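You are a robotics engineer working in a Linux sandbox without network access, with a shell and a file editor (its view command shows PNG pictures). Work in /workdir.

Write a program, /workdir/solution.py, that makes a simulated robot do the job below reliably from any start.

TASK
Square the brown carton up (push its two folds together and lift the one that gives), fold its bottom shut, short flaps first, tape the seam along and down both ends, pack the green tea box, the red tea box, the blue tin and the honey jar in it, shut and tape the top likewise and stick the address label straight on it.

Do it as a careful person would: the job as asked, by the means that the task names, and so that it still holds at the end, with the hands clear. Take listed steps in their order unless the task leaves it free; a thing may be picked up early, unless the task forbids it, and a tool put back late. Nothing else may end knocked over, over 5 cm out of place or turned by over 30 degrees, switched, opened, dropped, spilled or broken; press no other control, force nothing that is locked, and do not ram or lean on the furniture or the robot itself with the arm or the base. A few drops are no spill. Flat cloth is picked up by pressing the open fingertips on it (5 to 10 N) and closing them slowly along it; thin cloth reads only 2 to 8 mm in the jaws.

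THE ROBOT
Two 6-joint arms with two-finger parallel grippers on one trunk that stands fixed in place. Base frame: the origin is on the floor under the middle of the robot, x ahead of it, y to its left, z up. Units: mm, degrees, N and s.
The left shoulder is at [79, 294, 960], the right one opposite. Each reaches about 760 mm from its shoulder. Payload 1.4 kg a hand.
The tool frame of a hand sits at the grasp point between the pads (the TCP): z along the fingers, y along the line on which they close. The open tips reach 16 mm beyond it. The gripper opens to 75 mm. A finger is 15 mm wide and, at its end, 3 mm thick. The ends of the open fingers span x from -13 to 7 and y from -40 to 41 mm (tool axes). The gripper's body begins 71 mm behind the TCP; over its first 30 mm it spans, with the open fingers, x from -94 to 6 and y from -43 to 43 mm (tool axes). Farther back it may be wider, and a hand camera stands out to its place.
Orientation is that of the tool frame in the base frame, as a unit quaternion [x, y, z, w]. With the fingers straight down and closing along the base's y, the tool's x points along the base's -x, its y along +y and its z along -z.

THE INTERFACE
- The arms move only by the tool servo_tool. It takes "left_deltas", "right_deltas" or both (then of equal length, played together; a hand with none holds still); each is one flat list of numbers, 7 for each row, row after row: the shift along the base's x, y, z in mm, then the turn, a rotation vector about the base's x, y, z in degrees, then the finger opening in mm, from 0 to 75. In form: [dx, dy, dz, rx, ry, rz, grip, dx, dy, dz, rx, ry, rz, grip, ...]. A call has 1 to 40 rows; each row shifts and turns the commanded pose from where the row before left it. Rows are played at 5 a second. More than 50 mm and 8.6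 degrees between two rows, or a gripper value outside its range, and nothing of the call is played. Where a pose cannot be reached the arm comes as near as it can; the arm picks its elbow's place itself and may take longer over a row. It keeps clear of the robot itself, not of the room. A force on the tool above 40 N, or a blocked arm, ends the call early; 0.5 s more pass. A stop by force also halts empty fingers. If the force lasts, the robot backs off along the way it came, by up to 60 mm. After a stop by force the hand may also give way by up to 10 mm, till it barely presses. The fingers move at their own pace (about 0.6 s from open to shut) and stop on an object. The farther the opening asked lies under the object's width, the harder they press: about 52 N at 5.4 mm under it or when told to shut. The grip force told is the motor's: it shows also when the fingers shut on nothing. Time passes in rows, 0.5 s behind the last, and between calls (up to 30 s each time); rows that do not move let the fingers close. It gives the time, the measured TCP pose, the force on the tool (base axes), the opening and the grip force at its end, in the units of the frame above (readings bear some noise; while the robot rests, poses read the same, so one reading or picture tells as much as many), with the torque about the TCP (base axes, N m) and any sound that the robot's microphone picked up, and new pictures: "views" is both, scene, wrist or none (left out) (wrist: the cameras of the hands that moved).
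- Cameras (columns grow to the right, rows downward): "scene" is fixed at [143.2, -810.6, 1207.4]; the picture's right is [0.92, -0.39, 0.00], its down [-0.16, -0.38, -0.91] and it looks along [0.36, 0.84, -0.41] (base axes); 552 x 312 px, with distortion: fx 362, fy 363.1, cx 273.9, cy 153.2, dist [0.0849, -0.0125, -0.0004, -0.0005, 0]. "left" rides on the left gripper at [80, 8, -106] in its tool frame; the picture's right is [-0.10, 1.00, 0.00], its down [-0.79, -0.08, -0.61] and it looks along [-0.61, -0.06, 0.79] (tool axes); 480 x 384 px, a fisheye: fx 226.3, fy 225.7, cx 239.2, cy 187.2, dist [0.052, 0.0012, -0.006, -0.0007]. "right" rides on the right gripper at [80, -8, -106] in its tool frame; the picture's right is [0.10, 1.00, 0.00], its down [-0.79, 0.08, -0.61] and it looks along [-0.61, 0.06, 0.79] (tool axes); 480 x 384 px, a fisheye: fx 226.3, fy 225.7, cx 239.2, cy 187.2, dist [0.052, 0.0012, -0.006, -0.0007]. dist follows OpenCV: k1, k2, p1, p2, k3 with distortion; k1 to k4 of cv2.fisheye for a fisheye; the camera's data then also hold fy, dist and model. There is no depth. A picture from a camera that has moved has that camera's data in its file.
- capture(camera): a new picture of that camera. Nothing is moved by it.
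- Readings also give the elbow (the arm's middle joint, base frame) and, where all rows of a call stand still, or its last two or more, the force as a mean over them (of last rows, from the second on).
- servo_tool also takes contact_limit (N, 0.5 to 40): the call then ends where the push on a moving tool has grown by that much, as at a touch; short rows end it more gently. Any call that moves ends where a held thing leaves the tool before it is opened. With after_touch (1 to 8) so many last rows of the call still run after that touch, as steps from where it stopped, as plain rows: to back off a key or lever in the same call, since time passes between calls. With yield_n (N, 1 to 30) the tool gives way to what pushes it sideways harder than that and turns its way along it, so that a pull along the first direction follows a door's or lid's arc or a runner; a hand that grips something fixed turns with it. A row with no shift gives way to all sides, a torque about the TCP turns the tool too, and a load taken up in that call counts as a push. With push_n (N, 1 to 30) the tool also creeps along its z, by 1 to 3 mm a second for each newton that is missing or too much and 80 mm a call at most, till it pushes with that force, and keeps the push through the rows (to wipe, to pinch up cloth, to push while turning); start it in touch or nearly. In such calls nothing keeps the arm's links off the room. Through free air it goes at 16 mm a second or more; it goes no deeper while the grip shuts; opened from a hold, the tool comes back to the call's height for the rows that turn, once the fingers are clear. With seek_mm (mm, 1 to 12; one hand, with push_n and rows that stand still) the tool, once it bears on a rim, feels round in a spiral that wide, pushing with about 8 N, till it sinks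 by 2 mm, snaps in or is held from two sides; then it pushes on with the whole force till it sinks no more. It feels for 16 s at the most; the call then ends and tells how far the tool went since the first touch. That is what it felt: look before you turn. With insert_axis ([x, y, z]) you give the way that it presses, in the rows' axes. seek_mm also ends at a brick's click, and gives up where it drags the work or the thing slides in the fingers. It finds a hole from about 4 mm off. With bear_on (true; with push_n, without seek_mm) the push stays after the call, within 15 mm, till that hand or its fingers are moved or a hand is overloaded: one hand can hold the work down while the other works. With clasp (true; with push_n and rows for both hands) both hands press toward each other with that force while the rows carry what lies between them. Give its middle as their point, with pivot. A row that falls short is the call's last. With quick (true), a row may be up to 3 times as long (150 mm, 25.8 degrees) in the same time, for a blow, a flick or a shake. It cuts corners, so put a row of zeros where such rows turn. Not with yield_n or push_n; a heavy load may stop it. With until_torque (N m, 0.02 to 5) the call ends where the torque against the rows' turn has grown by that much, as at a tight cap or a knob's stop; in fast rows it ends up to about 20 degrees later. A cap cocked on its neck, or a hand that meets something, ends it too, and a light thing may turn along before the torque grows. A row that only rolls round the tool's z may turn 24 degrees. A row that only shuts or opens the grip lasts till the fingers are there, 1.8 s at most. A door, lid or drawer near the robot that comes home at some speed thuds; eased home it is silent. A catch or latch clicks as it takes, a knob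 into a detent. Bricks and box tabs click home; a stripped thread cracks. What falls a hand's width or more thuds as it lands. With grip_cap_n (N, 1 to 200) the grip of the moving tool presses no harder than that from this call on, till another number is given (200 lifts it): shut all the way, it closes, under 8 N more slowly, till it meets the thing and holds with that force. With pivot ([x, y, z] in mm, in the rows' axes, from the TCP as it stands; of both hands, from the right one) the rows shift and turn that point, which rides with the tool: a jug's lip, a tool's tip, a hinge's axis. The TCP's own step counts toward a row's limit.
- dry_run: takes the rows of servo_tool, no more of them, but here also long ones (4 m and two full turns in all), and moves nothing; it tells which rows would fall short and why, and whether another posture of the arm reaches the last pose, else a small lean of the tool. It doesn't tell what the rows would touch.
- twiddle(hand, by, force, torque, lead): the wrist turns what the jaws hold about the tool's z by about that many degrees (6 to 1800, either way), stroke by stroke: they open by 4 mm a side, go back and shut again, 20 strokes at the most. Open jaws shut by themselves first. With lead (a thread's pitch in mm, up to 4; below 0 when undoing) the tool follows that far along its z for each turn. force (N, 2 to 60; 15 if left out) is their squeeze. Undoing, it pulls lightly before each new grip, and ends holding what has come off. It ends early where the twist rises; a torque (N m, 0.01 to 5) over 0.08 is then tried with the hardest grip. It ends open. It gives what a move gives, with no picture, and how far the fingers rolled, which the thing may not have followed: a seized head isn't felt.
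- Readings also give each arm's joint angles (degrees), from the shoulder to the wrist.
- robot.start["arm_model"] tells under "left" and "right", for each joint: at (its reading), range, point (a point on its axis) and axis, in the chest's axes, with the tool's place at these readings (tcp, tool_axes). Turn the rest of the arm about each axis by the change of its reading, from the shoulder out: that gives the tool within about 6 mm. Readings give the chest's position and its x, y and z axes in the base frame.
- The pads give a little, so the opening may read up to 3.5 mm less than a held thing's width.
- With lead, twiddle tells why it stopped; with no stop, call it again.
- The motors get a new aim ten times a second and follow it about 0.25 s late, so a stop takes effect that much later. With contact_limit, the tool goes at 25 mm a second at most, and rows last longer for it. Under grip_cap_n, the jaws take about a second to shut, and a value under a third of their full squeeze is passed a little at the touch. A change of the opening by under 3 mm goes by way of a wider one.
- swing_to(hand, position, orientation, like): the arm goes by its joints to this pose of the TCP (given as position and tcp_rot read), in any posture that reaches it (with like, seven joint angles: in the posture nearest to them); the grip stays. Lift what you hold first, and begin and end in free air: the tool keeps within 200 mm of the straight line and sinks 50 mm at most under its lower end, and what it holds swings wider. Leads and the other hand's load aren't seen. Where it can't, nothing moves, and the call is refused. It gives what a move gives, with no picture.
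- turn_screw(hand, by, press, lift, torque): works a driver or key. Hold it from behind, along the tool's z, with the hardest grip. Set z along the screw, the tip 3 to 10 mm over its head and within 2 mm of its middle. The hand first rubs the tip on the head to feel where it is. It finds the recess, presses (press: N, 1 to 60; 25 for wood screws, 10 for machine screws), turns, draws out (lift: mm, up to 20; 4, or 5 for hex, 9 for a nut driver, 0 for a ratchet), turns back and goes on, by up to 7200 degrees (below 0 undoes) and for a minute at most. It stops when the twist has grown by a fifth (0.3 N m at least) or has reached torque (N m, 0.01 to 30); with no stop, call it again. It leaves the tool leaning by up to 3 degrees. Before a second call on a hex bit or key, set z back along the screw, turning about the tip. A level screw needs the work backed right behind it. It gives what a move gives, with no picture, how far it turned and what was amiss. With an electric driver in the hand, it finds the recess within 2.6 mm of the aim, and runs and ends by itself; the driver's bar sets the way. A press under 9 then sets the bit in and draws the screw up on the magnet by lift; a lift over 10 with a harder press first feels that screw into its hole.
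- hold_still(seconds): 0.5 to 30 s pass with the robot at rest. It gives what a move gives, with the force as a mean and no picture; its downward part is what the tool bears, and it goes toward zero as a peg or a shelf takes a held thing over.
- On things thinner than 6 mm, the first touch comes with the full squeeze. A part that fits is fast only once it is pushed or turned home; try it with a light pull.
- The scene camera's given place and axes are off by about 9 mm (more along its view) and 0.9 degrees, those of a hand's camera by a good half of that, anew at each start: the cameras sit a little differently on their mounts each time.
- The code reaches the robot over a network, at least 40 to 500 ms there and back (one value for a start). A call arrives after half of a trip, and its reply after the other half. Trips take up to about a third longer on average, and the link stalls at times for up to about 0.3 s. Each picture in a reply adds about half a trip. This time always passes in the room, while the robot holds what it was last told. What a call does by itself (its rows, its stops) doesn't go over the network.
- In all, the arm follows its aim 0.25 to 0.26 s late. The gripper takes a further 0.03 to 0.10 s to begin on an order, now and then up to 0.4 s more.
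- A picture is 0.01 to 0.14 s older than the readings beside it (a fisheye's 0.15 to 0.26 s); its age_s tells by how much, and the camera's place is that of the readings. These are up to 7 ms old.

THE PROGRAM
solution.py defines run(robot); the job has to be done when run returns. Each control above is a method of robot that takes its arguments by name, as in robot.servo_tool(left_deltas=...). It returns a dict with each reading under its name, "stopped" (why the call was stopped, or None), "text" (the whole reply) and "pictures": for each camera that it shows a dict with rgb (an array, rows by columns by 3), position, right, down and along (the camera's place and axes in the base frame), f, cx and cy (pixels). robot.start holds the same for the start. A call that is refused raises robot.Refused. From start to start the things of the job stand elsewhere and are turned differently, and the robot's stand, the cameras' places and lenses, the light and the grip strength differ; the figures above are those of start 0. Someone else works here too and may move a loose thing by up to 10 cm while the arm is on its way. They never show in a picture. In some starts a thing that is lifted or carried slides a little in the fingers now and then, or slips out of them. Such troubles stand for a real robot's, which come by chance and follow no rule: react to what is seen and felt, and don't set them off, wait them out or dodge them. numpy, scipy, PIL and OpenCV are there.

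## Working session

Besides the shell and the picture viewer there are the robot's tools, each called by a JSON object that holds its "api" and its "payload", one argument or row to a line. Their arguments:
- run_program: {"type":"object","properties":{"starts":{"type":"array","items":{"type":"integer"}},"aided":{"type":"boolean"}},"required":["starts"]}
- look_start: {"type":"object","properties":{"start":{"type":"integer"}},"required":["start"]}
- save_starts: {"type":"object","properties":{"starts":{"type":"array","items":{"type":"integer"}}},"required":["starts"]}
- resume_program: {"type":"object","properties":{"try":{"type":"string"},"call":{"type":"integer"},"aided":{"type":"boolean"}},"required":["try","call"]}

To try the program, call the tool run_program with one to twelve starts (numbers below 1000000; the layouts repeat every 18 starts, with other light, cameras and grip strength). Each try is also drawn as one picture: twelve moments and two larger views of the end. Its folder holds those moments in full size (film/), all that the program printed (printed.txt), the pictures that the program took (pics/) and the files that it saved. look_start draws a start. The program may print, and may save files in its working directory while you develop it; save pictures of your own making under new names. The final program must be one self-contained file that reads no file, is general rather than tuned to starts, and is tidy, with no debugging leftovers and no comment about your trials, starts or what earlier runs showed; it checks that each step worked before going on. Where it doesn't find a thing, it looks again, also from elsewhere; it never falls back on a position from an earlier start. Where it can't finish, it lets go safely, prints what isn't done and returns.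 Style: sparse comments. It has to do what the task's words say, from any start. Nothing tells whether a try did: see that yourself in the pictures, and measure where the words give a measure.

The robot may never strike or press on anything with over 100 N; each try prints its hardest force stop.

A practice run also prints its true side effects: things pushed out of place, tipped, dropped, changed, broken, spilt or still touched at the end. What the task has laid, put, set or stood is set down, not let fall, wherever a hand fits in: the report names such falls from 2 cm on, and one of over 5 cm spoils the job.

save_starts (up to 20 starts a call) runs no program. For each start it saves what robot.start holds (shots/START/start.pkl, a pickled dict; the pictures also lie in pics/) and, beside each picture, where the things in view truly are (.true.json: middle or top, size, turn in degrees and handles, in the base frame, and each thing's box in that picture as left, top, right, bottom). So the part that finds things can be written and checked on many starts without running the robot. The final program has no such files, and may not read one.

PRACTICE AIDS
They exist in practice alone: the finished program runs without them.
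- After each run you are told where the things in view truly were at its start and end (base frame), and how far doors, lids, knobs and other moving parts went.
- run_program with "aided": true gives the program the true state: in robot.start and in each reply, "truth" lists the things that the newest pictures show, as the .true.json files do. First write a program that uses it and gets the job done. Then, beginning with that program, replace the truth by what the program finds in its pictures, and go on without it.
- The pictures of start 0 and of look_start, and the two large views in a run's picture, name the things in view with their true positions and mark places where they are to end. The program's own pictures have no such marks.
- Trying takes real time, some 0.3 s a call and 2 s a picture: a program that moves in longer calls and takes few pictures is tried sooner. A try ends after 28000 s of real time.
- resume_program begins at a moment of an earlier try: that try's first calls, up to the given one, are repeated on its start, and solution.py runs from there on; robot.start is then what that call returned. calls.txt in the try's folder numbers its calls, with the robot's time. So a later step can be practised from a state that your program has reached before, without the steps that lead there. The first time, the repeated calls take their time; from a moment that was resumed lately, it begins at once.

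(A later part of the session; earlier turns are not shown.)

```bash
cd /workdir && cat src/carton.py
```

```text
def tips(attitudes, point=TIP):
    return pose(R=np.array(attitudes)) @ pose(-np.asarray(point, float))


def lifted(T, height):
    return pose(height * Z) @ T


END = {'left': LEFT, 'right': RIGHT}
PINS = tips([turn(Y, -lean) @ turn(X, tilt) @ axes(-Z, -X) for tilt in (27, 31) for lean in range(10, 51, 8)])
HOOKS = tips([axes([-sd(28), lean, -cd(28)], -Y) for lean in (0, -0.15, 0.15, -0.3, 0.3)], TIP - 39 * Y)
FORKS = {h: tips([turn(X, roll) @ axes(s * X, Y) @ turn(Y, lean) for roll in range(0, 360, 15) for lean in range(-50, 41, 5)])
         for h, s in SIDE.items()}
PINCHES = {s: pose(R=np.array([turn(Y, s * lean) @ axes(-Z, c * X) for lean in range(0, 115, 5) for c in (1, -1)])) for s in (1, -1)}
STRIP = np.array([-20.0, -125.0, 4.0])
PINNING = np.array([0.0, 2.0, -7.5])
SKEWS = (2.1, 12, 25, 40, 55, 72, 90)
FOOT = grid((-75, 75), (-42, 42), [0])
BENCH = np.array([412.0, -170.0, -54.0])


def ground(carton):
    """Frame on the table under the middle of the lying carton's front wall."""
    return pose([*at(carton.T, carton.wall(FRONT)[:3, 3])[:2], TABLE], turn(Z, carton.state[3]))


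def on_fold(skew):
    """Where the hooked fingertip is as the right fold rises, and its force, in the ground frame."""
    risen = min(1.0, skew / 30.0)
    out, up = np.array([cd(skew), 0, sd(skew)]), np.array([-sd(skew), 0, cd(skew)])
    return pose([110, -102, 5 * risen - 2] + (150 - 10 * risen) * out - 4 * risen * up), 2.5 * risen * up - 5 * (1 - risen) * X


def on_flap(carton, k, angle, off=0.0, aside=0.0):
    """A frame with the carton's axes on the outside of a short flap, and the way into the flap."""
    H = carton.T @ carton.hinge(k, angle)
    return pose(at(H, [0, 4.5 + off, 59]) + aside * carton.T[:3, 1], carton.T[:3, :3]), -H[:3, 1]


class Folder(Finder):
    """Squares, moves and folds the carton."""

    def inspect(self, *guesses, flaps=3.0):
        spread = [12.0, 12.0, 2.0, 5.0, 4.0] + [flaps] * 4 + [2.0] * 4
        return self.review(guesses or [self.carton], HANDS, spread, 0.55, 380.0)

    def spot(self, wish, shapes, foot, probes=(), sway=(120.0, 120.0, 25.0)):
        """An x, y and heading near those wished that leaves the shapes clear, the foot on the table and the
        probes of (hand, tool poses to choose from, opening, force) within reach; all are given for x, y and heading 0."""
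        P = np.vstack([at(T, prism.rim[::2]) for shape in shapes for T, prism in shape.parts()])
        boxes, best = self.boxes(shapes[0].name, 'table'), wish
        for scale in (1.2, 0.3, 0.08):
            tried = best + grid(*[np.linspace(-scale, scale, n) for n in (9, 9, 7)]) * sway
            M = pose(tried * [1, 1, 0], turn(Z, tried[:, 2]))
            put = lambda points: points @ np.swapaxes(M[:, :3, :3], 1, 2) + M[:, None, :3, 3]
            cost = (((tried - wish) / sway) ** 2).sum(1) + squeeze((put(foot)[..., 0].min(1) - self.edge - 8.0) / 12.0)
            cost += sum(squeeze(gaps(put(P), [b]).min(1) / 15.0) for b in boxes)
            for h, T, grip, force in probes:
                arm = self.arm[h]
                q, margin = arm.solve(M[:, None] @ T)
                aimed = q + arm.give(q, M[:, None, :3, :3] @ force, TIP)
                room = np.minimum(arm.clearance(q, grip, boxes), arm.leeway(aimed, grip))
                cost += (strain(margin) + squeeze(room)).min(1)
            best = tried[cost.argmin()]
        return best

    def clasp(self, stages, frame, force, choices, grips, liking):
        """Plans pressing the carton between both hands through the stages; gives the cost and the deed."""
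        stances = {}
        for h in HANDS:
            marks = [(frame(h, c, 0.0), SIDE[h] * force * c.T[:3, 0], c.boxes() + [TOP]) for c in stages]
            for k in (0, -1):
                marks[k] = frame(h, stages[k], 18.0), 0 * Z, marks[k][2]
            stances[h] = self.stance(h, marks, grips[h], choices[h], lambda R: liking(h, R), swing=not grips[h],
                                     without=('carton', 'table'))

        def aims(h, k, off=0.0, push=0.0):
            return stances[h](frame(h, stages[k], off), SIDE[h] * push * stages[k].T[:3, 0], k / last)

        def deed():
            for h in HANDS:
                stances[h].approach(aims(h, 0, 20.0), aims(h, 0, 9.0))
            self.move(6.0, **{h: [aims(h, 0), aims(h, 0, push=force)] for h in HANDS})
            self.move(10.0, **{h: [aims(h, k, push=force) for k in range(1, len(stages))] for h in HANDS})
            self.move(6.0, **{h: [aims(h, last, off) for off in (0.0, 9.0, 22.0)] for h in HANDS})
            self.things['carton'] = stages[-1]
            self.inspect(stages[-1], stages[0])

        last = len(stages) - 1
        return sum(s.cost for s in stances.values()), deed

    def stages(self, place, lift):
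        stages = [self.carton.placed(*p) for p in np.linspace(self.carton.place, place, 5)[[0, *range(5), 4]]]
        for stage in stages[1:-1]:
            stage.state[2] += lift
        return stages

    def slides(self, place):
        """Ways of sliding the flat carton by its two folds."""
        for v in (-100, -50, 0, 50):
            def frame(h, carton, off, v=v):
                return ground(carton) @ pose([75 - SIDE[h] * (189 + min(off, 9.0)), v, 2 * max(off, 9.0) - 19])
            yield self.clasp(self.stages(place, 0.0), frame, 3.0, dict.fromkeys(HANDS, POINTING), dict.fromkeys(HANDS, 0),
                             lambda h, R: 3 * (1 + R[:, 2, 2]) + 0.5 * np.abs(R[:, 0, 0]) + abs(v) / 500)

    def carries(self, place):
        """Ways of carrying the carton by its end walls; to roll it, one hand's spread fingers turn it."""
        rolled = abs(place[3] - self.carton.roll) > 1.0
        stages = self.stages(place, 18.0 if rolled else 10.0)
        up = -12.0 * self.carton.reversed().closed if rolled else 25.0
        for driver in HANDS if rolled else [None]:
            def frame(h, carton, off, driver=driver):
                T = carton.T @ pose([-SIDE[h] * (116.5 + off), 0, up])
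                return T if h == driver else pose(T[:3, 3], turn(Z, carton.state[3]))
            yield self.clasp(stages, frame, 4.5 if rolled else 4.0, {h: FORKS[h] if h == driver else POINTING for h in HANDS},
                             {h: 70 * (h == driver) for h in HANDS}, lambda h, R: 1 - SIDE[h] * R[:, 0, 2])

    def make_room(self):
        """Slides the flat carton to where it can be opened."""
        carton = self.carton
        flat = carton.placed(0, 0, 0, 90.0)
        F = ground(flat)
        probes = [('left', F @ pose(STRIP) @ PINS[:6], 0, PINNING), ('right', F @ pose(14 * X) @ on_fold(0)[0] @ HOOKS[:3], 75, 0 * Z)]
        goal = self.spot(carton.place[:3], [flat, flat.sheared(60), flat.sheared(130)], at(F, [STRIP]), probes)
        if np.abs((goal - carton.place[:3]) * [1, 1, 3]).max() > 10.0:
            min(self.slides([*goal, 90.0]), key=lambda plan: plan[0])[1]()

    def pin(self, stance, strip):
        """Sets the left fingertip on the strip by which the lower layer's flap outreaches the upper one's."""
        self.show('att %s' % (100 * stance.G[:3, 2]).round(), [])
        def aims(y, z, force=0.0):
            return stance(strip @ pose([0, y, z], turn(X, 0.7 * min(y, 0.0))), force * strip[:3, :3] @ PINNING)

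        felt = lambda: -stance.lag(strip) @ strip[:3, 1:3]
        top = 0.0 if self.carton.state[SKEW] > 25.0 else BOARD + (STRIP[0] + LENGTH / 2) * sd(self.carton.state[SKEW])
        stance.approach(aims(-10, top + 25), aims(-10, top + 12))
        self.move(6.0, left=[aims(10, top + 12), aims(10, top), aims(10, top, 1)])
        edge, level, height = 0.0, felt()[1] - min(top, 6.8), 2.0
        self.move(8.0, left=[self.q['left'], aims(10, top + 12)])
        for _ in range(4):
            self.move(8.0, left=[self.q['left'], aims(edge - 10, level + height + 8)])
            self.settle(left=aims(edge - 9, level + height))
            self.move(3.0, left=[aims(edge + 2, level + height), aims(edge + 5, level - 3)])
            self.move(6.0, left=aims(edge, level, 1))
            y, z = felt() - [0, level]
            self.show('pin %.1f %.1f %.1f' % (level, y, z), [])
            if -1.7 < z < 3.2:
                break
            edge, height = (y + 2, height + 1.5) if z < 0.0 else (y - 2, height - 2.0)
        return lambda: self.move(8.0, left=[aims(0, level), aims(-9, level + 6), aims(-10, level + 25)])

    def erect(self):
        """Holds the lower layer at its left, pushes the right fold toward it, lifts that and leans the walls over."""
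        carton = self.carton
        F, first = ground(carton), carton.state[SKEW] * (carton.state[SKEW] > 8.0)
        R, strip = F[:3, :3], F @ pose(STRIP)
        marks = [(F @ pose(8 * X) @ on_fold(a)[0], -2 * R[:, 0], []) for a in (0, 30, 60, 90, 125)]
        hook = self.stance('right', marks, 75, HOOKS, lambda R: np.abs(R[:, 1, 2]), without=('carton', 'table'))
        pin = self.stance('left', [(strip, 0 * Z, [TOP]), (strip, R @ PINNING, [TOP])], 0, PINS,
                          lambda R: R[:, 0, 2] ** 2 - R[:, 1, 2], hook.shapes(marks)[-1:], without=('carton', 'table'))
        arc = lambda a, force=None: hook(F @ on_fold(a)[0], R @ (on_fold(a)[1] if force is None else force))
        self.park('right')
        unpin = self.pin(pin, strip)
        outside = F @ pose(11 * X) @ on_fold(first)[0]
        hook.approach(hook(outside, back=35.0), hook(outside, back=8.0))
        self.move(5.0, right=[hook(outside), arc(first)])
        reached = first
        for skew in [a for a in (0, 15, 30, 50, 70, 95, 118) if a >= first]:
            self.move(8.0, right=[arc(a) for a in np.linspace(reached, skew, 6)[1:]])
            reached, self.things['carton'] = skew, carton.sheared(max(skew, 2.1))
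            self.show('arc %d %s %s' % (skew, hook.lag(F @ on_fold(skew)[0]) @ R, pin.lag(strip) @ R), [])
            if np.linalg.norm(hook.lag(F @ on_fold(skew)[0])) > (40.0 if skew else 16.0):
                break
        else:
            self.move(5.0, right=arc(reached, [-1.5, 0, -4]))
            unpin()
            self.park('left')
            self.move(4.0, right=[arc(a, [-1, 0, -4]) for a in range(120, 151, 5)])
            self.wait(16.0)
            self.show('held', ['right'], K=F)
            self.move(6.0, right=[arc(a, np.array([-1, 0, -4]) * max(0, a - 110) / 30) for a in range(140, 79, -10)])
        if reached < 118:
            unpin()
        self.withdraw('right')
        self.things['carton'] = carton.sheared(90.0)
        self.inspect(*[carton.sheared(a) for a in sorted(SKEWS, key=lambda a: abs(a - 0.75 * reached))])

    def square(self):
        for _ in range(5):
            if self.carton.state[SKEW] < 8.0:
                self.make_room()
            self.erect()
            if self.carton.state[SKEW] > 83.0:
                return
        raise Failed('the carton does not stay square')

    def bench(self, carton, low=False):
        """Where the carton is to stand: in line with the left arm, but turned from the stand for low work near it."""
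        wish = goal = BENCH
        for _ in range(2):
            goal = self.spot(wish, [carton.placed(0, 0, 0, carton.roll)], FOOT, sway=(60.0, 90.0, 8.0))
            wish = [*BENCH[:2], heading(goal[:2] - [60, 300]) - low * np.clip(0.3 * (BENCH[0] + 5.0 - goal[0]), 0.0, 16.0)]
        return goal

    def roll(self, by):
        """Rolls the carton a quarter turn about its length, as far toward its bench as is easy."""
        before, roll = self.carton.place[:3], self.carton.roll + by
        shapes = [self.carton.placed(0, 0, 0, a) for a in (roll, roll - by / 2)]
        bench, plans = self.bench(shapes[0]), []
        for share in (1.0, 0.5, 0.0):
            goal = self.spot(before + share * (bench - before), shapes, FOOT)
            plans += [(cost + 1.5 * (1 - share), deed) for cost, deed in self.carries([*goal, roll])]
        min(plans, key=lambda plan: plan[0])[1]()
        if self.carton.roll != roll:
            raise Failed('the carton did not roll over')

    def align(self, low):
        for _ in range(3):
            goal = self.bench(self.carton, low)
            if np.abs((goal - self.carton.place[:3]) * [1, 1, 3]).max() < 14.0:
                break
            next(self.carries([*goal, 0.0]))[1]()

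    def fold_ends(self):
        """Folds both short flaps in at once; they spring back half way."""
        carton, stances, rivals = self.carton, {}, None
        angle = lambda h, t: carton.state[5 + END[h]] * (1 - t) + 95.0 * t
        for h in HANDS[::-1]:
            marks = [(T, 3.7 * way, carton.folded({END[g]: angle(g, t) for g in HANDS}).boxes())
                     for t in np.linspace(0, 1, 5) for T, way in [on_flap(carton, END[h], angle(h, t))]]
            stances[h] = self.stance(h, marks, 0, liking=lambda R: 1 + SIDE[h] * R[:, 0, 0], rivals=rivals, swing=True)
            rivals = stances[h].shapes(marks)

        def aims(h, t, force=0.0, off=0.0):
            T, way = on_flap(carton, END[h], angle(h, t), off)
            return stances[h](T, force * way, t)

        for h in HANDS:
            stances[h].approach(aims(h, 0, off=20.0), aims(h, 0, off=8.0))
        force = dict.fromkeys(HANDS, 2.2)
        for t in [*np.linspace(0.08, 1, 8), 1]:
            self.move(8.0, **{h: aims(h, t, force[h]) for h in HANDS})
            force = {h: np.clip(force[h] + stances[h].lack(*on_flap(carton, END[h], angle(h, t))), 0, 8) for h in HANDS}
        self.show('ends %s' % np.array(list(force.values())))
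        if max(force.values()) > 7.9:
            raise Failed('a short flap does not fold')
        self.move(10.0, **{h: [aims(h, t, force[h] * max(0, 2.5 * t - 1.5)) for t in np.linspace(1, 0.5, 6)]
                           + [aims(h, 0.5, off=20.0)] for h in HANDS})
        self.things['carton'] = carton.folded({LEFT: 52.0, RIGHT: 45.0})

    def brace(self):
        """Sets the left fingertip against the left wall; gives its aim for a force on the carton to be met."""
        T = self.carton.T @ pose([-116.5, 0, 10])
        stance = self.stance('left', [(T, 3 * T[:3, 0], self.carton.boxes())], 0, liking=lambda R: 2 - 2 * R[:, 0, 2])
        stance.approach(stance(T @ pose(-20 * X)), stance(T @ pose(-8 * X)))
        return lambda force: stance(T, 0.8 * max(0.0, -force @ T[:3, 0]) * T[:3, 0])

    def tuck(self, k, last, aside=0.0, swept=(), brace=None):
        """Presses a short flap far in with the right hand and stays there; gives the deed of letting go."""
        carton, first = self.carton, min(self.carton.state[5 + k] - 7.0, 75.0)

        def press(angle, force, off=0.0):
            T, way = on_flap(carton, k, angle, off, aside)
            return T, force * (2.0 * way - Z) / (2.0 - way[2])

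        def go(*steps):
            self.move(8.0, right=[aims(*step) for step in steps], **({'left': [brace(press(*step)[1]) for step in steps]} if brace else {}))

        def let_go():
            go(*[(a, force * max(0, a + 40 - last) / 50, 3.0) for a in np.linspace(last, 85, 6)], (75, 0, 25.0))

        marks = [(*press(a, 3.5), [*carton.folded({k: a}).boxes(), *swept]) for a in np.linspace(first, last, 5)]
        marks[0] = (*press(first, 0.0, 15.0), marks[0][2])
        stance = self.stance('right', marks, 0, liking=lambda R: 1 + R[:, 2, 2], rivals=[self.shape('left')], swing=True)
        aims = lambda angle, *how: stance(*press(angle, *how), (angle - first) / (last - first))
        stance.approach(aims(first, 0, 15.0), aims(first, 0, 8.0))
        force = 2.5
        go((first, 0), (first + 15, 1.5))
        for angle in [*np.arange(90, last, 12), last, last]:
            go((angle, force))
            force = np.clip(force + stance.lack(*on_flap(carton, k, angle, 0.0, aside)), 0, 7)
        self.show('deep %.1f' % force, ['right'])
        self.things['carton'] = carton.folded({k: 88.0})
        return let_go

    def twist(self, k):
        """Pinches a long flap at its left end and creases it, so that it stays half shut."""
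        carton, end = self.carton, 1 if k == FRONT else -1
        frame = lambda angle: carton.T @ carton.hinge(k, angle) @ pose([102 * end, 0, 65])
        rest, plans = [b for i, b in enumerate(carton.boxes()) if i != k], []
        for last in (78, 70, 63):
            angles = np.linspace(carton.state[5 + k], last, 13)
            marks = [(frame(a), -5 * Z, rest) for a in angles[::3]]
            plans.append((self.stance('left', marks, 3, PINCHES[end], rivals=[self.shape('right')]), angles, last))
        stance, angles, last = min(plans, key=lambda plan: plan[0].cost - plan[2] / 20)
        stance.grip = 36.0
        stance.approach(stance(frame(angles[0]), back=45.0))
        self.move(10.0, left=stance(frame(angles[0])))
        held = self.jaws('left', 0.0) > 1.0
        if held:
            self.move(8.0, left=[stance(frame(a), -5 * Z) for a in angles])
            self.wait(8.0)
            self.show('twist %.1f %s' % (self.now['left_opening'], stance.lag(frame(last))), [])
            held = np.linalg.norm(stance.lag(frame(last))) < 25.0
            self.move(8.0, left=[stance(frame(last * (0.6 + 0.08 * force)), -force * Z) for force in (4.5, 3, 1.5, 0)])
            self.things['carton'] = carton.folded({k: 0.58 * last})
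        self.jaws('left', 24.0)
        self.withdraw('left', back=45.0)
        if not held:
            raise Failed('a long flap does not fold')

    def shut(self):
        flap = lambda k: self.carton.state[5 + k]
        self.align(self.carton.closed)
        if min(flap(LEFT), flap(RIGHT)) < 30.0:
            self.fold_ends()
        for _ in range(3):
            if flap(LEFT) < 84.0:
                let_go = self.tuck(LEFT, 150.0, brace=self.brace())
                self.wait(9.0)
                let_go()
                self.withdraw('left')
                self.inspect(flaps=8.0)
        self.show('tucked %s' % self.carton.state[4:9], [])
        if flap(FRONT) < 28.0:
            self.park('left')
            let_go = self.tuck(RIGHT, 104.0, 22.0, [self.carton.folded({FRONT: a}).boxes()[FRONT] for a in (25, 50, 78)])
            self.twist(FRONT)
            let_go()
        self.park('right')
        self.twist(BACK)
        self.inspect(flaps=8.0)
        if min(flap(FRONT), flap(BACK)) < 28.0 or min(flap(LEFT), flap(RIGHT)) < 72.0:
            raise Failed('the flaps do not stay folded')

    def reinspect(self):
        """Looks at the carton when its walls or flaps may have sprung back."""
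        carton = self.carton
        if carton.roll and carton.state[5:].max() < 45.0:
            return self.inspect(carton, *[carton.sheared(a) for a in SKEWS])
        changes = [{LEFT: a, RIGHT: a} for a in (20, 45)] + [{k: a} for k in range(4) for a in (0, 25, 45, 70)]
        return self.inspect(carton, *map(carton.folded, changes + [{FRONT: 45, BACK: 45}]), flaps=8.0)
```

```bash
cd /workdir && cat src/find.py src/job.py src/dev.py go.py
```

```text
PARK = np.array([-25.0, 5.0, 85.0, 75.0, 90.0, 0.0])
UNSEEN = [STAND, MAST, box(np.eye(4), [0, -2000, 0], [2000, 2000, 830]),
          box(pose([500, -280, TABLE], turn(Y, 36)), [0, -330, 0], [100, 330, 340])]
OVERVIEW = {'left': [(600, 30), (600, 230), (450, 340), (310, 230), (330, 30)], 'right': [(470, -620), (620, -300), (400, -200)]}
GAUGING = {  # postures that tell the joints' errors apart while the middle of the table is in view
    'left': [(49, 40, 68, 71, 77, -85), (46, 43, 75, 44, 47, -98), (26, 38, 124, -51, 16, -101), (19, 25, 146, -69, 22, -100),
             (23, -12, 139, -10, 47, -68), (50, 2, 132, -17, 84, 7), (20, 25, 142, -53, 42, 96), (52, 14, 126, -25, 71, 84),
             (48, 61, 41, 58, 84, 44), (10, 50, 69, 74, 53, 14)],
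    'right': [(37, 49, 73, 79, 139, 11), (35, 45, 63, 78, 97, 53), (36, 10, 132, 2, 134, 99), (51, 5, 145, -2, 147, -9),
              (41, 4, 141, 35, 118, -101), (-18, 47, 58, 78, 60, -88), (-32, -3, 140, 9, 30, -97), (-49, 28, 124, 66, 25, -33),
              (-26, -23, 121, 70, 32, 3), (-37, 39, 90, 80, 67, -20)]}
WHERE = {  # the hand that sees it best, the middle and half range of x, y and heading, and the search's grain
    'carton': ('right', (430, -240, -90), (230, 230, 45), 20),
    'leaflet': ('right', (630, -260, -90), (190, 230, 20), 16),
    'tape gun': ('right', (510, -570, 10), (270, 230, 60), 11),
    'label feeder': ('left', (590, 90, -90), (280, 280, 50), 14),
    'green tea box': ('left', (480, 120, 0), (320, 330, 90), 13),
    'red tea box': ('left', (480, 120, 0), (320, 330, 90), 13),
    'blue tin': ('left', (480, 120, 0), (320, 330, 0), 5),
    'honey jar': ('left', (480, 120, 0), (320, 330, 0), 5),
}


def slack(thing):
    return [15.0, 15.0, 0.0, 6.0 * (thing.name not in GOODS[2:])]


def tint(views):
    """Sets each camera's gains roughly by the colour of its own fingers."""
    P = grid((-35, -25, -15), (-37, 37), (-60, -50, -40))
    for arm in {view.arm for view in views}:
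        rgb = np.vstack([sample(v.raw, v.project(at(arm.tool(v.q), P))) for v in views if v.arm is arm]).mean(0)
        arm.gain = np.float32(FINGER_RGB * rgb[1] / rgb)


def balance(views, carton):
    """Sets each camera's gains by the colour of the flat carton."""
    P = at(carton.T, grid(range(-140, 141, 20), [4], range(-80, 81, 20)))
    for arm in {view.arm for view in views}:
        rgb = np.vstack([sample(v.raw, v.project(P))[sample(v.clear, v.project(P)) > 0.9] for v in views if v.arm is arm])
        if len(rgb) > 30:
            arm.gain = np.float32(CARD_RGB / np.median(rgb, 0))


def table_edge(views, boxes):
    """The x from which on the bare places have the table's colour."""
    xs = np.arange(100.0, 520.0, 4.0)
    P, like, seen = grid(xs, range(-600, 301, 10), [TABLE]).reshape(len(xs), -1, 3), 0.0, 0.0
    for view in views:
        px = view.project(P)
        weight = sample(view.clear, px) * (gaps(P, boxes) > 25.0)
        like = like + (weight * likeness(sample(view.rgb, px), TEAL)).sum(1)
        seen = seen + weight.sum(1)
    return xs[np.argmin(np.cumsum(like - 0.3 * seen))]


class Finder(Rig):
    """Keeps track of the things on the table."""

    def __init__(self, robot):
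        super().__init__(robot)
        self.things, self.edge, self.idle = {}, None, {}

    @property
    def carton(self):
        return self.things['carton']

    def others(self, *names):
        return [thing for name, thing in self.things.items() if name not in names]

    def boxes(self, *without):
        if self.edge is None:
            return UNSEEN
        return [STAND, MAST] + [TOP] * ('table' not in without) + [b for thing in self.others(*without) for b in thing.boxes()]

    def park(self, *hands):
        for h in hands:
            if np.abs(self.aim[h] - PARK).max() > 0.1:
                self.travel(h, PARK)

    def travel(self, h, goal, grip=None, **options):
        """Moves the other hand out of the way first, if it is idle and in the way."""
        goal, rest = goal if np.ndim(goal) == 1 else self.reach(h, goal), other(h)
        if self.aim[rest] is self.idle.get(rest):
            if self.arm[h].clearance(np.linspace(self.aim[h], goal, 12)[4:], 75.0, [], other=self.shape(rest)).min() < 4.0:
                self.idle = {}
                self.park(rest)
        super().travel(h, goal, grip, **options)

    def view(self, h):
        shapes = [self.shape(hand) for hand in HANDS]
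        return View(self.now['pictures'][h], self.arm[h], self.q[h], *map(np.concatenate, zip(*shapes)))

    def look(self, h, target, distance=280.0, towards=Z):
        self.travel(h, self.vantage(h, target, distance, towards))
        self.jaws(h, 75.0, views='wrist')
        self.idle[h] = self.aim[h]
        return self.view(h)

    def locate(self, views, thing, ranges, grain):
        """Searches round where the thing is thought to be, coarsely and then finely."""
        size = max(np.linalg.norm(at(T, prism.corners)[:, :2] - thing.state[:2], axis=1).max() for T, prism in thing.parts())
        steps = np.array([grain, grain, np.degrees(1.5 * grain / size)])
        taken = [t.state[:2] for t in self.others(thing.name) if t.name in GOODS and thing.name in GOODS]
        for fineness in (1.0, 0.4):
            tried = [np.linspace(-r, r, 1 + 2 * int(np.ceil(r / s / fineness))) for r, s in zip(ranges, steps)]
            score = search(views, thing, *tried, max(4.0, 0.8 * fineness * grain), taken)
            ranges = np.minimum(ranges, 1.6 * steps)
        return score

    def find(self, name, views):
        """Searches the thing's whole part of the table, with more pictures from other sides if need be."""
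        h, (x, y, yaw), ranges, grain = WHERE[name]
        views = [view for view in views if view.arm.hand == h or name in ('carton', 'leaflet')]
        for side in (None, -0.5 * X + 0.4 * Y, -0.5 * X - 0.4 * Y):
            if side is not None:
                self.park(other(h))
                views = [self.look(h, [*spot, TABLE], 330.0, Z + side) for spot in OVERVIEW[h]]
            thing = Carton(x, y, yaw) if name == 'carton' else Thing(name, [x, y, TABLE, yaw])
            if views and self.locate(views, thing, ranges, grain) > (0.38 if name in GOODS else 0.24):
                self.things[name] = thing
                return thing
        raise Failed(f'the {name} is not to be seen')

    def match(self, views, guesses, spread, enough):
        """The first of the guesses that can be fitted to the pictures, near where it stands or else farther off."""
        name, tried = guesses[0].name, []
        grain, turns = (WHERE[name][3], WHERE[name][2][2]) if name in WHERE else (12, 45)
        for ranges in (None, (30, 30, min(turns, 10)), (120, 120, turns)):
            for guess in guesses:
                thing = guess.changed(guess.state)
                if ranges:
                    self.locate(views, thing, ranges, grain)
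                share, count = fit(views, [thing], [spread], self.others(name), (14, 9, 6, 4, 2.5))[0]
                tried.append((share * (count >= 7), thing))
                if tried[-1][0] > enough + 0.2:
                    return thing
        share, thing = max(tried, key=lambda t: t[0])
        return thing if share > enough else None

    def review(self, guesses, hands, spread=None, enough=0.4, distance=230.0):
        """Looks at a thing again, from elsewhere if need be, and notes how it stands now."""
        name, centre = guesses[0].name, guesses[0].state[:3]
        for wider, side in ((1.0, -0.2 * X), (1.4, -0.6 * X), (1.4, 0.3 * X)):
            views = []
            for h in sorted(hands, key=lambda h: np.linalg.norm(self.tool(h)[:3, 3] - centre)):
                for lean in ([0.6 * SIDE[h]] if len(hands) > 1 else [0.4, -0.2]):
                    views.append(self.look(h, centre, wider * distance, Z + side + lean * Y))
            thing = self.match(views, guesses, spread or slack(guesses[0]), enough)
            if thing:
                self.things[name] = thing
                return thing
        raise Failed(f'the {name} is not where it should be')

    def unmoved(self, h, name, enough=0.4):
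        """Looks from where the hand hovers, notes the thing's place and tells whether that is much as before."""
        before = self.things[name]
        self.jaws(h, self.grip[h], views='wrist')
        thing = self.match([self.view(h)], [before], slack(before), enough)
        if thing and np.abs(thing.state - before.state).max() < 8.0:
            self.things[name] = thing
            return True
        self.review([thing or before], [h], enough=enough)
        return False

    def survey(self):
        """Finds everything, and gauges both arms on it."""
        high, views, arms = [self.view(h) for h in HANDS], [], list(self.arm.values())
        for h in HANDS:
            self.park(other(h))
            high += [self.look(h, [*spot, TABLE], 330.0) for spot in OVERVIEW[h]]
            for q in GAUGING[h]:
                self.travel(h, np.array(q, float), views='wrist', rest=2, step=40.0)
                views.append(self.view(h))
        views += high
        tint(views)
        carton = self.find('carton', high)
        for used, reaches in ((high, (25, 18, 12, 8)), (views, (20, 14, 9, 6, 4))):
            balance(views, carton)
            fit(used, [carton], [slack(carton)], (), reaches, arms)
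        balance(views, carton)
        for name in list(WHERE)[1:]:
            self.find(name, high)
        things, leaflet = self.others('leaflet'), self.things['leaflet']
        if fit(views, things, [slack(t) for t in things], [leaflet], (7, 4, 2.5, 2.5), arms)[0][0] < 0.6:
            raise Failed('the pictures of the carton do not agree')
        fit(views, [leaflet], [slack(leaflet)], things, (10, 6, 4))
        self.edge = table_edge(high, [b for thing in things for b in thing.boxes()])


class Job(Packer):
    def upend(self):
        if self.carton.roll:
            self.roll(-90.0)

    def turn_over(self):
        while not self.carton.closed:
            self.roll(90.0)
            if self.carton.roll == 180.0:
                self.things['carton'] = self.carton.reversed()
        self.align(False)

    def steps(self):
        return ([('find the things', self.survey), ('square the carton', self.square), ('stand it on end', self.upend),
                 ('shut the bottom', self.shut), ('tape the bottom', self.seal), ('turn the carton over', self.turn_over)]
                + [(f'pack the {name}', lambda name=name: self.stow(name)) for name in GOODS]
                + [('shut the top', self.shut), ('tape the top', self.seal), ('stick the label on', self.label),
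                   ('put the tape gun back', self.tidy)])

    def let_go(self):
        """Frees both hands, puts down what they hold and takes the arms clear."""
        troubles = (Failed, self.robot.Refused)
        if self.load:
            self.put_back()
        for h in HANDS:
            with suppress(*troubles):
                self.move(12.0, **{h: self.q[h]})
            if 1.0 < self.now[h + '_opening'] < 16.0:
                self.jaws(h, 24.0)
            with suppress(*troubles):
                self.withdraw(h, back=35.0)
        with suppress(*troubles):
            self.park('left')
        if self.rest is not None and 'tape gun' not in self.things:
            self.leave_gun()
        self.park('right', 'left')

    def attempt(self, step):
        for tries_left in (2, 1, 0):
            try:
                if tries_left < 2 and self.edge is not None:
                    self.reinspect()
                return step()
            except (Failed, self.robot.Refused) as trouble:
                self.trouble(trouble)
                self.let_go()
                if not tries_left:
                    raise


import pickle, time, glob, os
np.set_printoptions(precision=1, suppress=True, linewidth=200, legacy='1.25')
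_print = print
def print(*a):
    with open('out.txt', 'a') as f: _print(' '.join(' '.join(str(x) for x in a).replace('. ', ' ').replace('.]', ']').split()).replace('[ ', '['), file=f)
def short_name(t): return t['name'].replace('brown carton ', '').replace('red tape', 'tape').replace('carton leaflet', 'leaflet').replace('address ', '')
def true_carton(T):
    """Frame with z toward the bottom flaps, y toward the back wall; skew; flap angles (bottom first)."""
    a = [T[k]['now'] if k != 'back wall' else 180 - T[k]['now'] for k in ('left wall', 'right wall', 'back wall') if k in T]
    a = a[0] if a else 90.0
    e = np.array([cd(a), 0, sd(a)]); n = np.array([sd(a), 0, -cd(a)]); o = -75 * e
    side = {'front': (o, -Z, 50.75), 'back': (o + 150 * e, Z, 50.75), 'left': (-110 * X, -n, 47.25), 'right': (110 * X, n, 47.25)}
    A, B, D, E = [], [], [], []
    for k, (c, out, hv) in side.items():
        name = 'brown carton' if k == 'front' else k + ' wall'
        if name in T: A.append(c + 1.75 * out); B.append(T[name]['centre'])
        if k != 'front' and name in T: D.append(-Y); E.append(T[name]['axis'])
        for end, s in (('top', 1), ('bottom', -1)):
            t = T.get('%s %s flap' % (k, end))
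            if t: A.append(c + s * hv * Y + 1.75 * out); B.append(t['pivot']); D.append(np.cross(s * Y, -out)); E.append(t['axis'])
    if len(A) < 2: return None, a
    A, B = np.array(A), np.array(B, float)
    R = Rot.align_vectors(np.vstack([B - B.mean(0), 60 * np.array(E)]), np.vstack([A - A.mean(0), 60 * np.array(D)]))[0].as_matrix()
    return pose(B.mean(0) - R @ A.mean(0), R @ np.column_stack([X, Z, -Y])), a

class Dev:
    SKIP = ('robot', 'now', 'q', 'live', 'dice', 'load')
    def __init__(self, robot, res=None):
        self.truth, self.n, self.live, self.gauge = {}, 0, False, np.eye(4)
        super().__init__(robot)
        if res:
            for d in glob.glob('/workdir/runs/%03d_start*' % res):
                for p in glob.glob(d + '/state*.pkl'):
                    e = pickle.load(open(p, 'rb'))
                    if all(np.allclose(e['key'][k], robot.start[k], atol=.25) for k in e['key']): break
                else: continue
                break
            else: raise Exception('no state')
            self.restore(e)
        self.live = True
        self.note(self.now)
    def restore(self, e):
        self.__dict__.update({k: v for k, v in e['self'].items() if k not in ('arm', 'things')})
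        for h in HANDS: self.arm[h].__dict__.update(e['self']['arm'][h])
        self.things = {}
        for k, d in e['self']['things'].items():
            self.things[k] = Carton(0, 0, 0) if k == 'carton' else Thing(k, []); self.things[k].__dict__.update(d)
    def mark(self, tag):
        d = {k: v for k, v in self.__dict__.items() if k not in self.SKIP}
        d.update(arm={h: self.arm[h].__dict__ for h in HANDS}, things={k: t.__dict__ for k, t in self.things.items()}, tag=tag)
        pickle.dump(dict(self=d, now={k: v for k, v in self.now.items() if k != 'pictures'}, key={k: self.now[k] for k in ('left_joint angles', 'right_joint angles')}), open('state%03d_%s.pkl' % (self.n, tag), 'wb'))
        self.show('== %s %s' % (tag, self.carton.state[4:9].round()), [])
    def take(self, r):
        super().take(r)
        if self.live:
            self.n += 1
            odd = [l[:170] for l in r['text'].split('\n') if l and not l.startswith(('left_', 'right_', 'time_s', 'chest')) and 'joints allow' not in l and 'stops so far' not in l and not l.startswith('heard: rip')]
            if odd: print('   #%d' % self.n, odd)
            self.note(r)
    def note(self, r):
        for t in r.get('truth', []):
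            k = short_name(t); old = self.truth.get(k)
            if k in (*GOODS, 'tape gun', 'label', 'label feeder'):
                h = min(HANDS, key=lambda h: np.linalg.norm(self.tool(h)[:3, 3] - t['centre'])); t = dict(t, inhand=at(inv(self.tool(h)), t['centre']), held=self.arm[h].weight > 0)
                if old and np.linalg.norm(np.subtract(old['centre'], t['centre'])) > 8 and min(np.linalg.norm(x.get('inhand', 0)) for x in (t, old)) > (190 if 'brown' in k else 75): print('   #%d MOVED' % self.n, k, np.subtract(t['centre'], old['centre']).round())
                if old and t['held'] and old.get('held') and np.linalg.norm(old['inhand']) < 70 and k in GOODS and np.linalg.norm(t['inhand'] - old['inhand']) > 4.5: print('   #%d SLID' % self.n, k, old['inhand'].round(), t['inhand'].round())
            self.truth[k] = dict(t, n=self.n)
        e = {k: v for k, v in r.items() if k != 'pictures'}
        with open('log.pkl', 'ab') as f: pickle.dump(dict(e, n=self.n, aim=self.aim, sent=self.sent, tool={h: self.tool(h) for h in HANDS}), f)
    def view(self, h):
        v = super().view(h)
        pickle.dump(dict(v.__dict__, raw=np.asarray(self.now['pictures'][h]['rgb'], np.uint8), clear=v.clear.astype(np.uint8), arm=v.arm.__dict__, truth=self.truth, gauge=self.gauge, things={k: t.__dict__ for k, t in self.things.items()}), open('view%03d%s.pkl' % (self.n, h[0]), 'wb'))
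        return v
    def survey(self):
        super().survey()
        if self.truth: 
            D = self.carton.T @ inv(true_carton(self.truth)[0]); self.gauge = pose([0, 0, 0], turn(Z, heading(D[:3, 0])))
            self.gauge[:2, 3] = (self.carton.state[:3] - at(self.gauge, true_carton(self.truth)[0][:3, 3]))[:2]
            print('edge', self.edge, 'err', *['%.0f' % self.err(k) for k in list(WHERE)[2:]])
    def err(self, k): return np.hypot(*(at(self.gauge, self.truth[k]['centre']) - self.things[k].state[:3])[:2]) if k in self.truth else -1
    def true(self):
        K, a = true_carton({k: t for k, t in self.truth.items() if t.get('n') == self.n})
        if K is not None:
            K = self.gauge @ K
            if K[:3, 2] @ self.carton.T[:3, 2] < -.5: K = K @ spun(X, 180)
        return K
    def stance(self, h, marks, grip, *a, **kw):
        S = super().stance(h, marks, grip, *a, **kw); rivals = kw.get('rivals'); boxes = self.boxes(*kw.get('without', ['carton']))
        if S.cost > getattr(self, 'why', 1.5):
            arm = self.arm[h]; s = ''
            for k, (t, (T, F, touched)) in enumerate(zip(np.linspace(-.5, .5, len(marks)), marks)):
                q, m = arm.solve(T @ pose(R=from_rotvec(t * S.spin)) @ S.G); a = q + arm.give(q, F, inv(S.G)[:3, 3]); riv = rivals and rivals[min(k, len(rivals) - 1)]
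                mm = np.minimum(np.minimum(a - LOW, HIGH - a) + 2, np.minimum(q - LOW, HIGH - q))
                P = arm.balls(q, grip); gt = (gaps(P, touched) - arm.radii) / arm.room; gt[TIPS] = 9; gb = (gaps(P, boxes) - arm.radii) / arm.room
                v = {'J%d' % (mm.argmin() + 1): min(m, mm.min()) / 9, 'carton%d' % gt.argmin(): gt.min(), 'room%d' % gb.argmin(): gb.min(), 'rival': arm.clearance(q, grip, [], other=riv), 'aimed': arm.clearance(a, grip, [], other=riv) + 1, 'lee': arm.leeway(a, grip)}
                s += ''.join(' %d:%s=%.1f' % (k, n, x) for n, x in v.items() if x < .5)
            S.why = " ".join(sorted({w.split(":")[1].split("=")[0][:4]: w for w in sorted(s.split(), key=lambda w: -float(w.split("=")[1]))}.values()))
        return S
    def show(self, tag='', hands=HANDS, tips=None, K=None):
        s = '#%d t%.0f %s' % (self.n, self.now['time_s'], tag); C = self.true()
        for h in hands:
            s += ' %s%s' % (h[0], at(inv(K if K is not None else C if C is not None else self.carton.T) @ self.tool(h), (tips or {}).get(h, TIP)).round())
        T = {k: t for k, t in self.truth.items() if t.get('n') == self.n}
        if C is not None: D = inv(self.carton.T) @ C; s += ' dC%s%s' % (D[:3, 3].round(), rotvec(D[:3, :3]).round())
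        s += ' ' + ' '.join('%s%.0f' % (''.join(w[0] for w in k.split()[:2]), t['now']) for k, t in sorted(T.items()) if 'now' in t and abs(t['now']) > 1.5 and k not in ('back wall', 'right wall' if 'left wall' in T else '') and not ('bottom' in k and self.carton.state[9] > 45))
        a, _, b = s.partition(' dC'); b = b.replace('-0 ', '0 ').replace('-0]', '0]'); print(a + (' dC' + b) * (b != getattr(self, 'said', 0))); self.said = b

def guarded(f):
    def run(robot):
        try: f(robot)
        except Exception as e:
            import traceback
            print('EXC', repr(e)[:200], *['%s:%d' % (t.name, t.lineno) for t in traceback.extract_tb(e.__traceback__)][1:])
    return run

import inspect
_approach = Stance.approach
def approach(S, *a):
    if hasattr(S, 'why'): print('why', inspect.stack()[1].function, S.hand[0], '%.1f' % S.cost, S.why)
    _approach(S, *a)
Stance.approach = approach


class G(Dev, Job):
    def trouble(self, e):
        import traceback
        print('#%d TROUBLE %s %s' % (self.n, str(e)[:120], ' '.join('%s:%d' % (t.name, t.lineno) for t in traceback.extract_tb(e.__traceback__)[1:])))

@guarded
def run(robot):
    g = G(robot, RES)
    for k, (name, step) in enumerate(g.steps()):
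        if k < getattr(g, 'done', 0): continue
        g.attempt(step); g.done = k + 1; g.mark('s%d' % (k + 1))
        if g.done == UPTO: break
```

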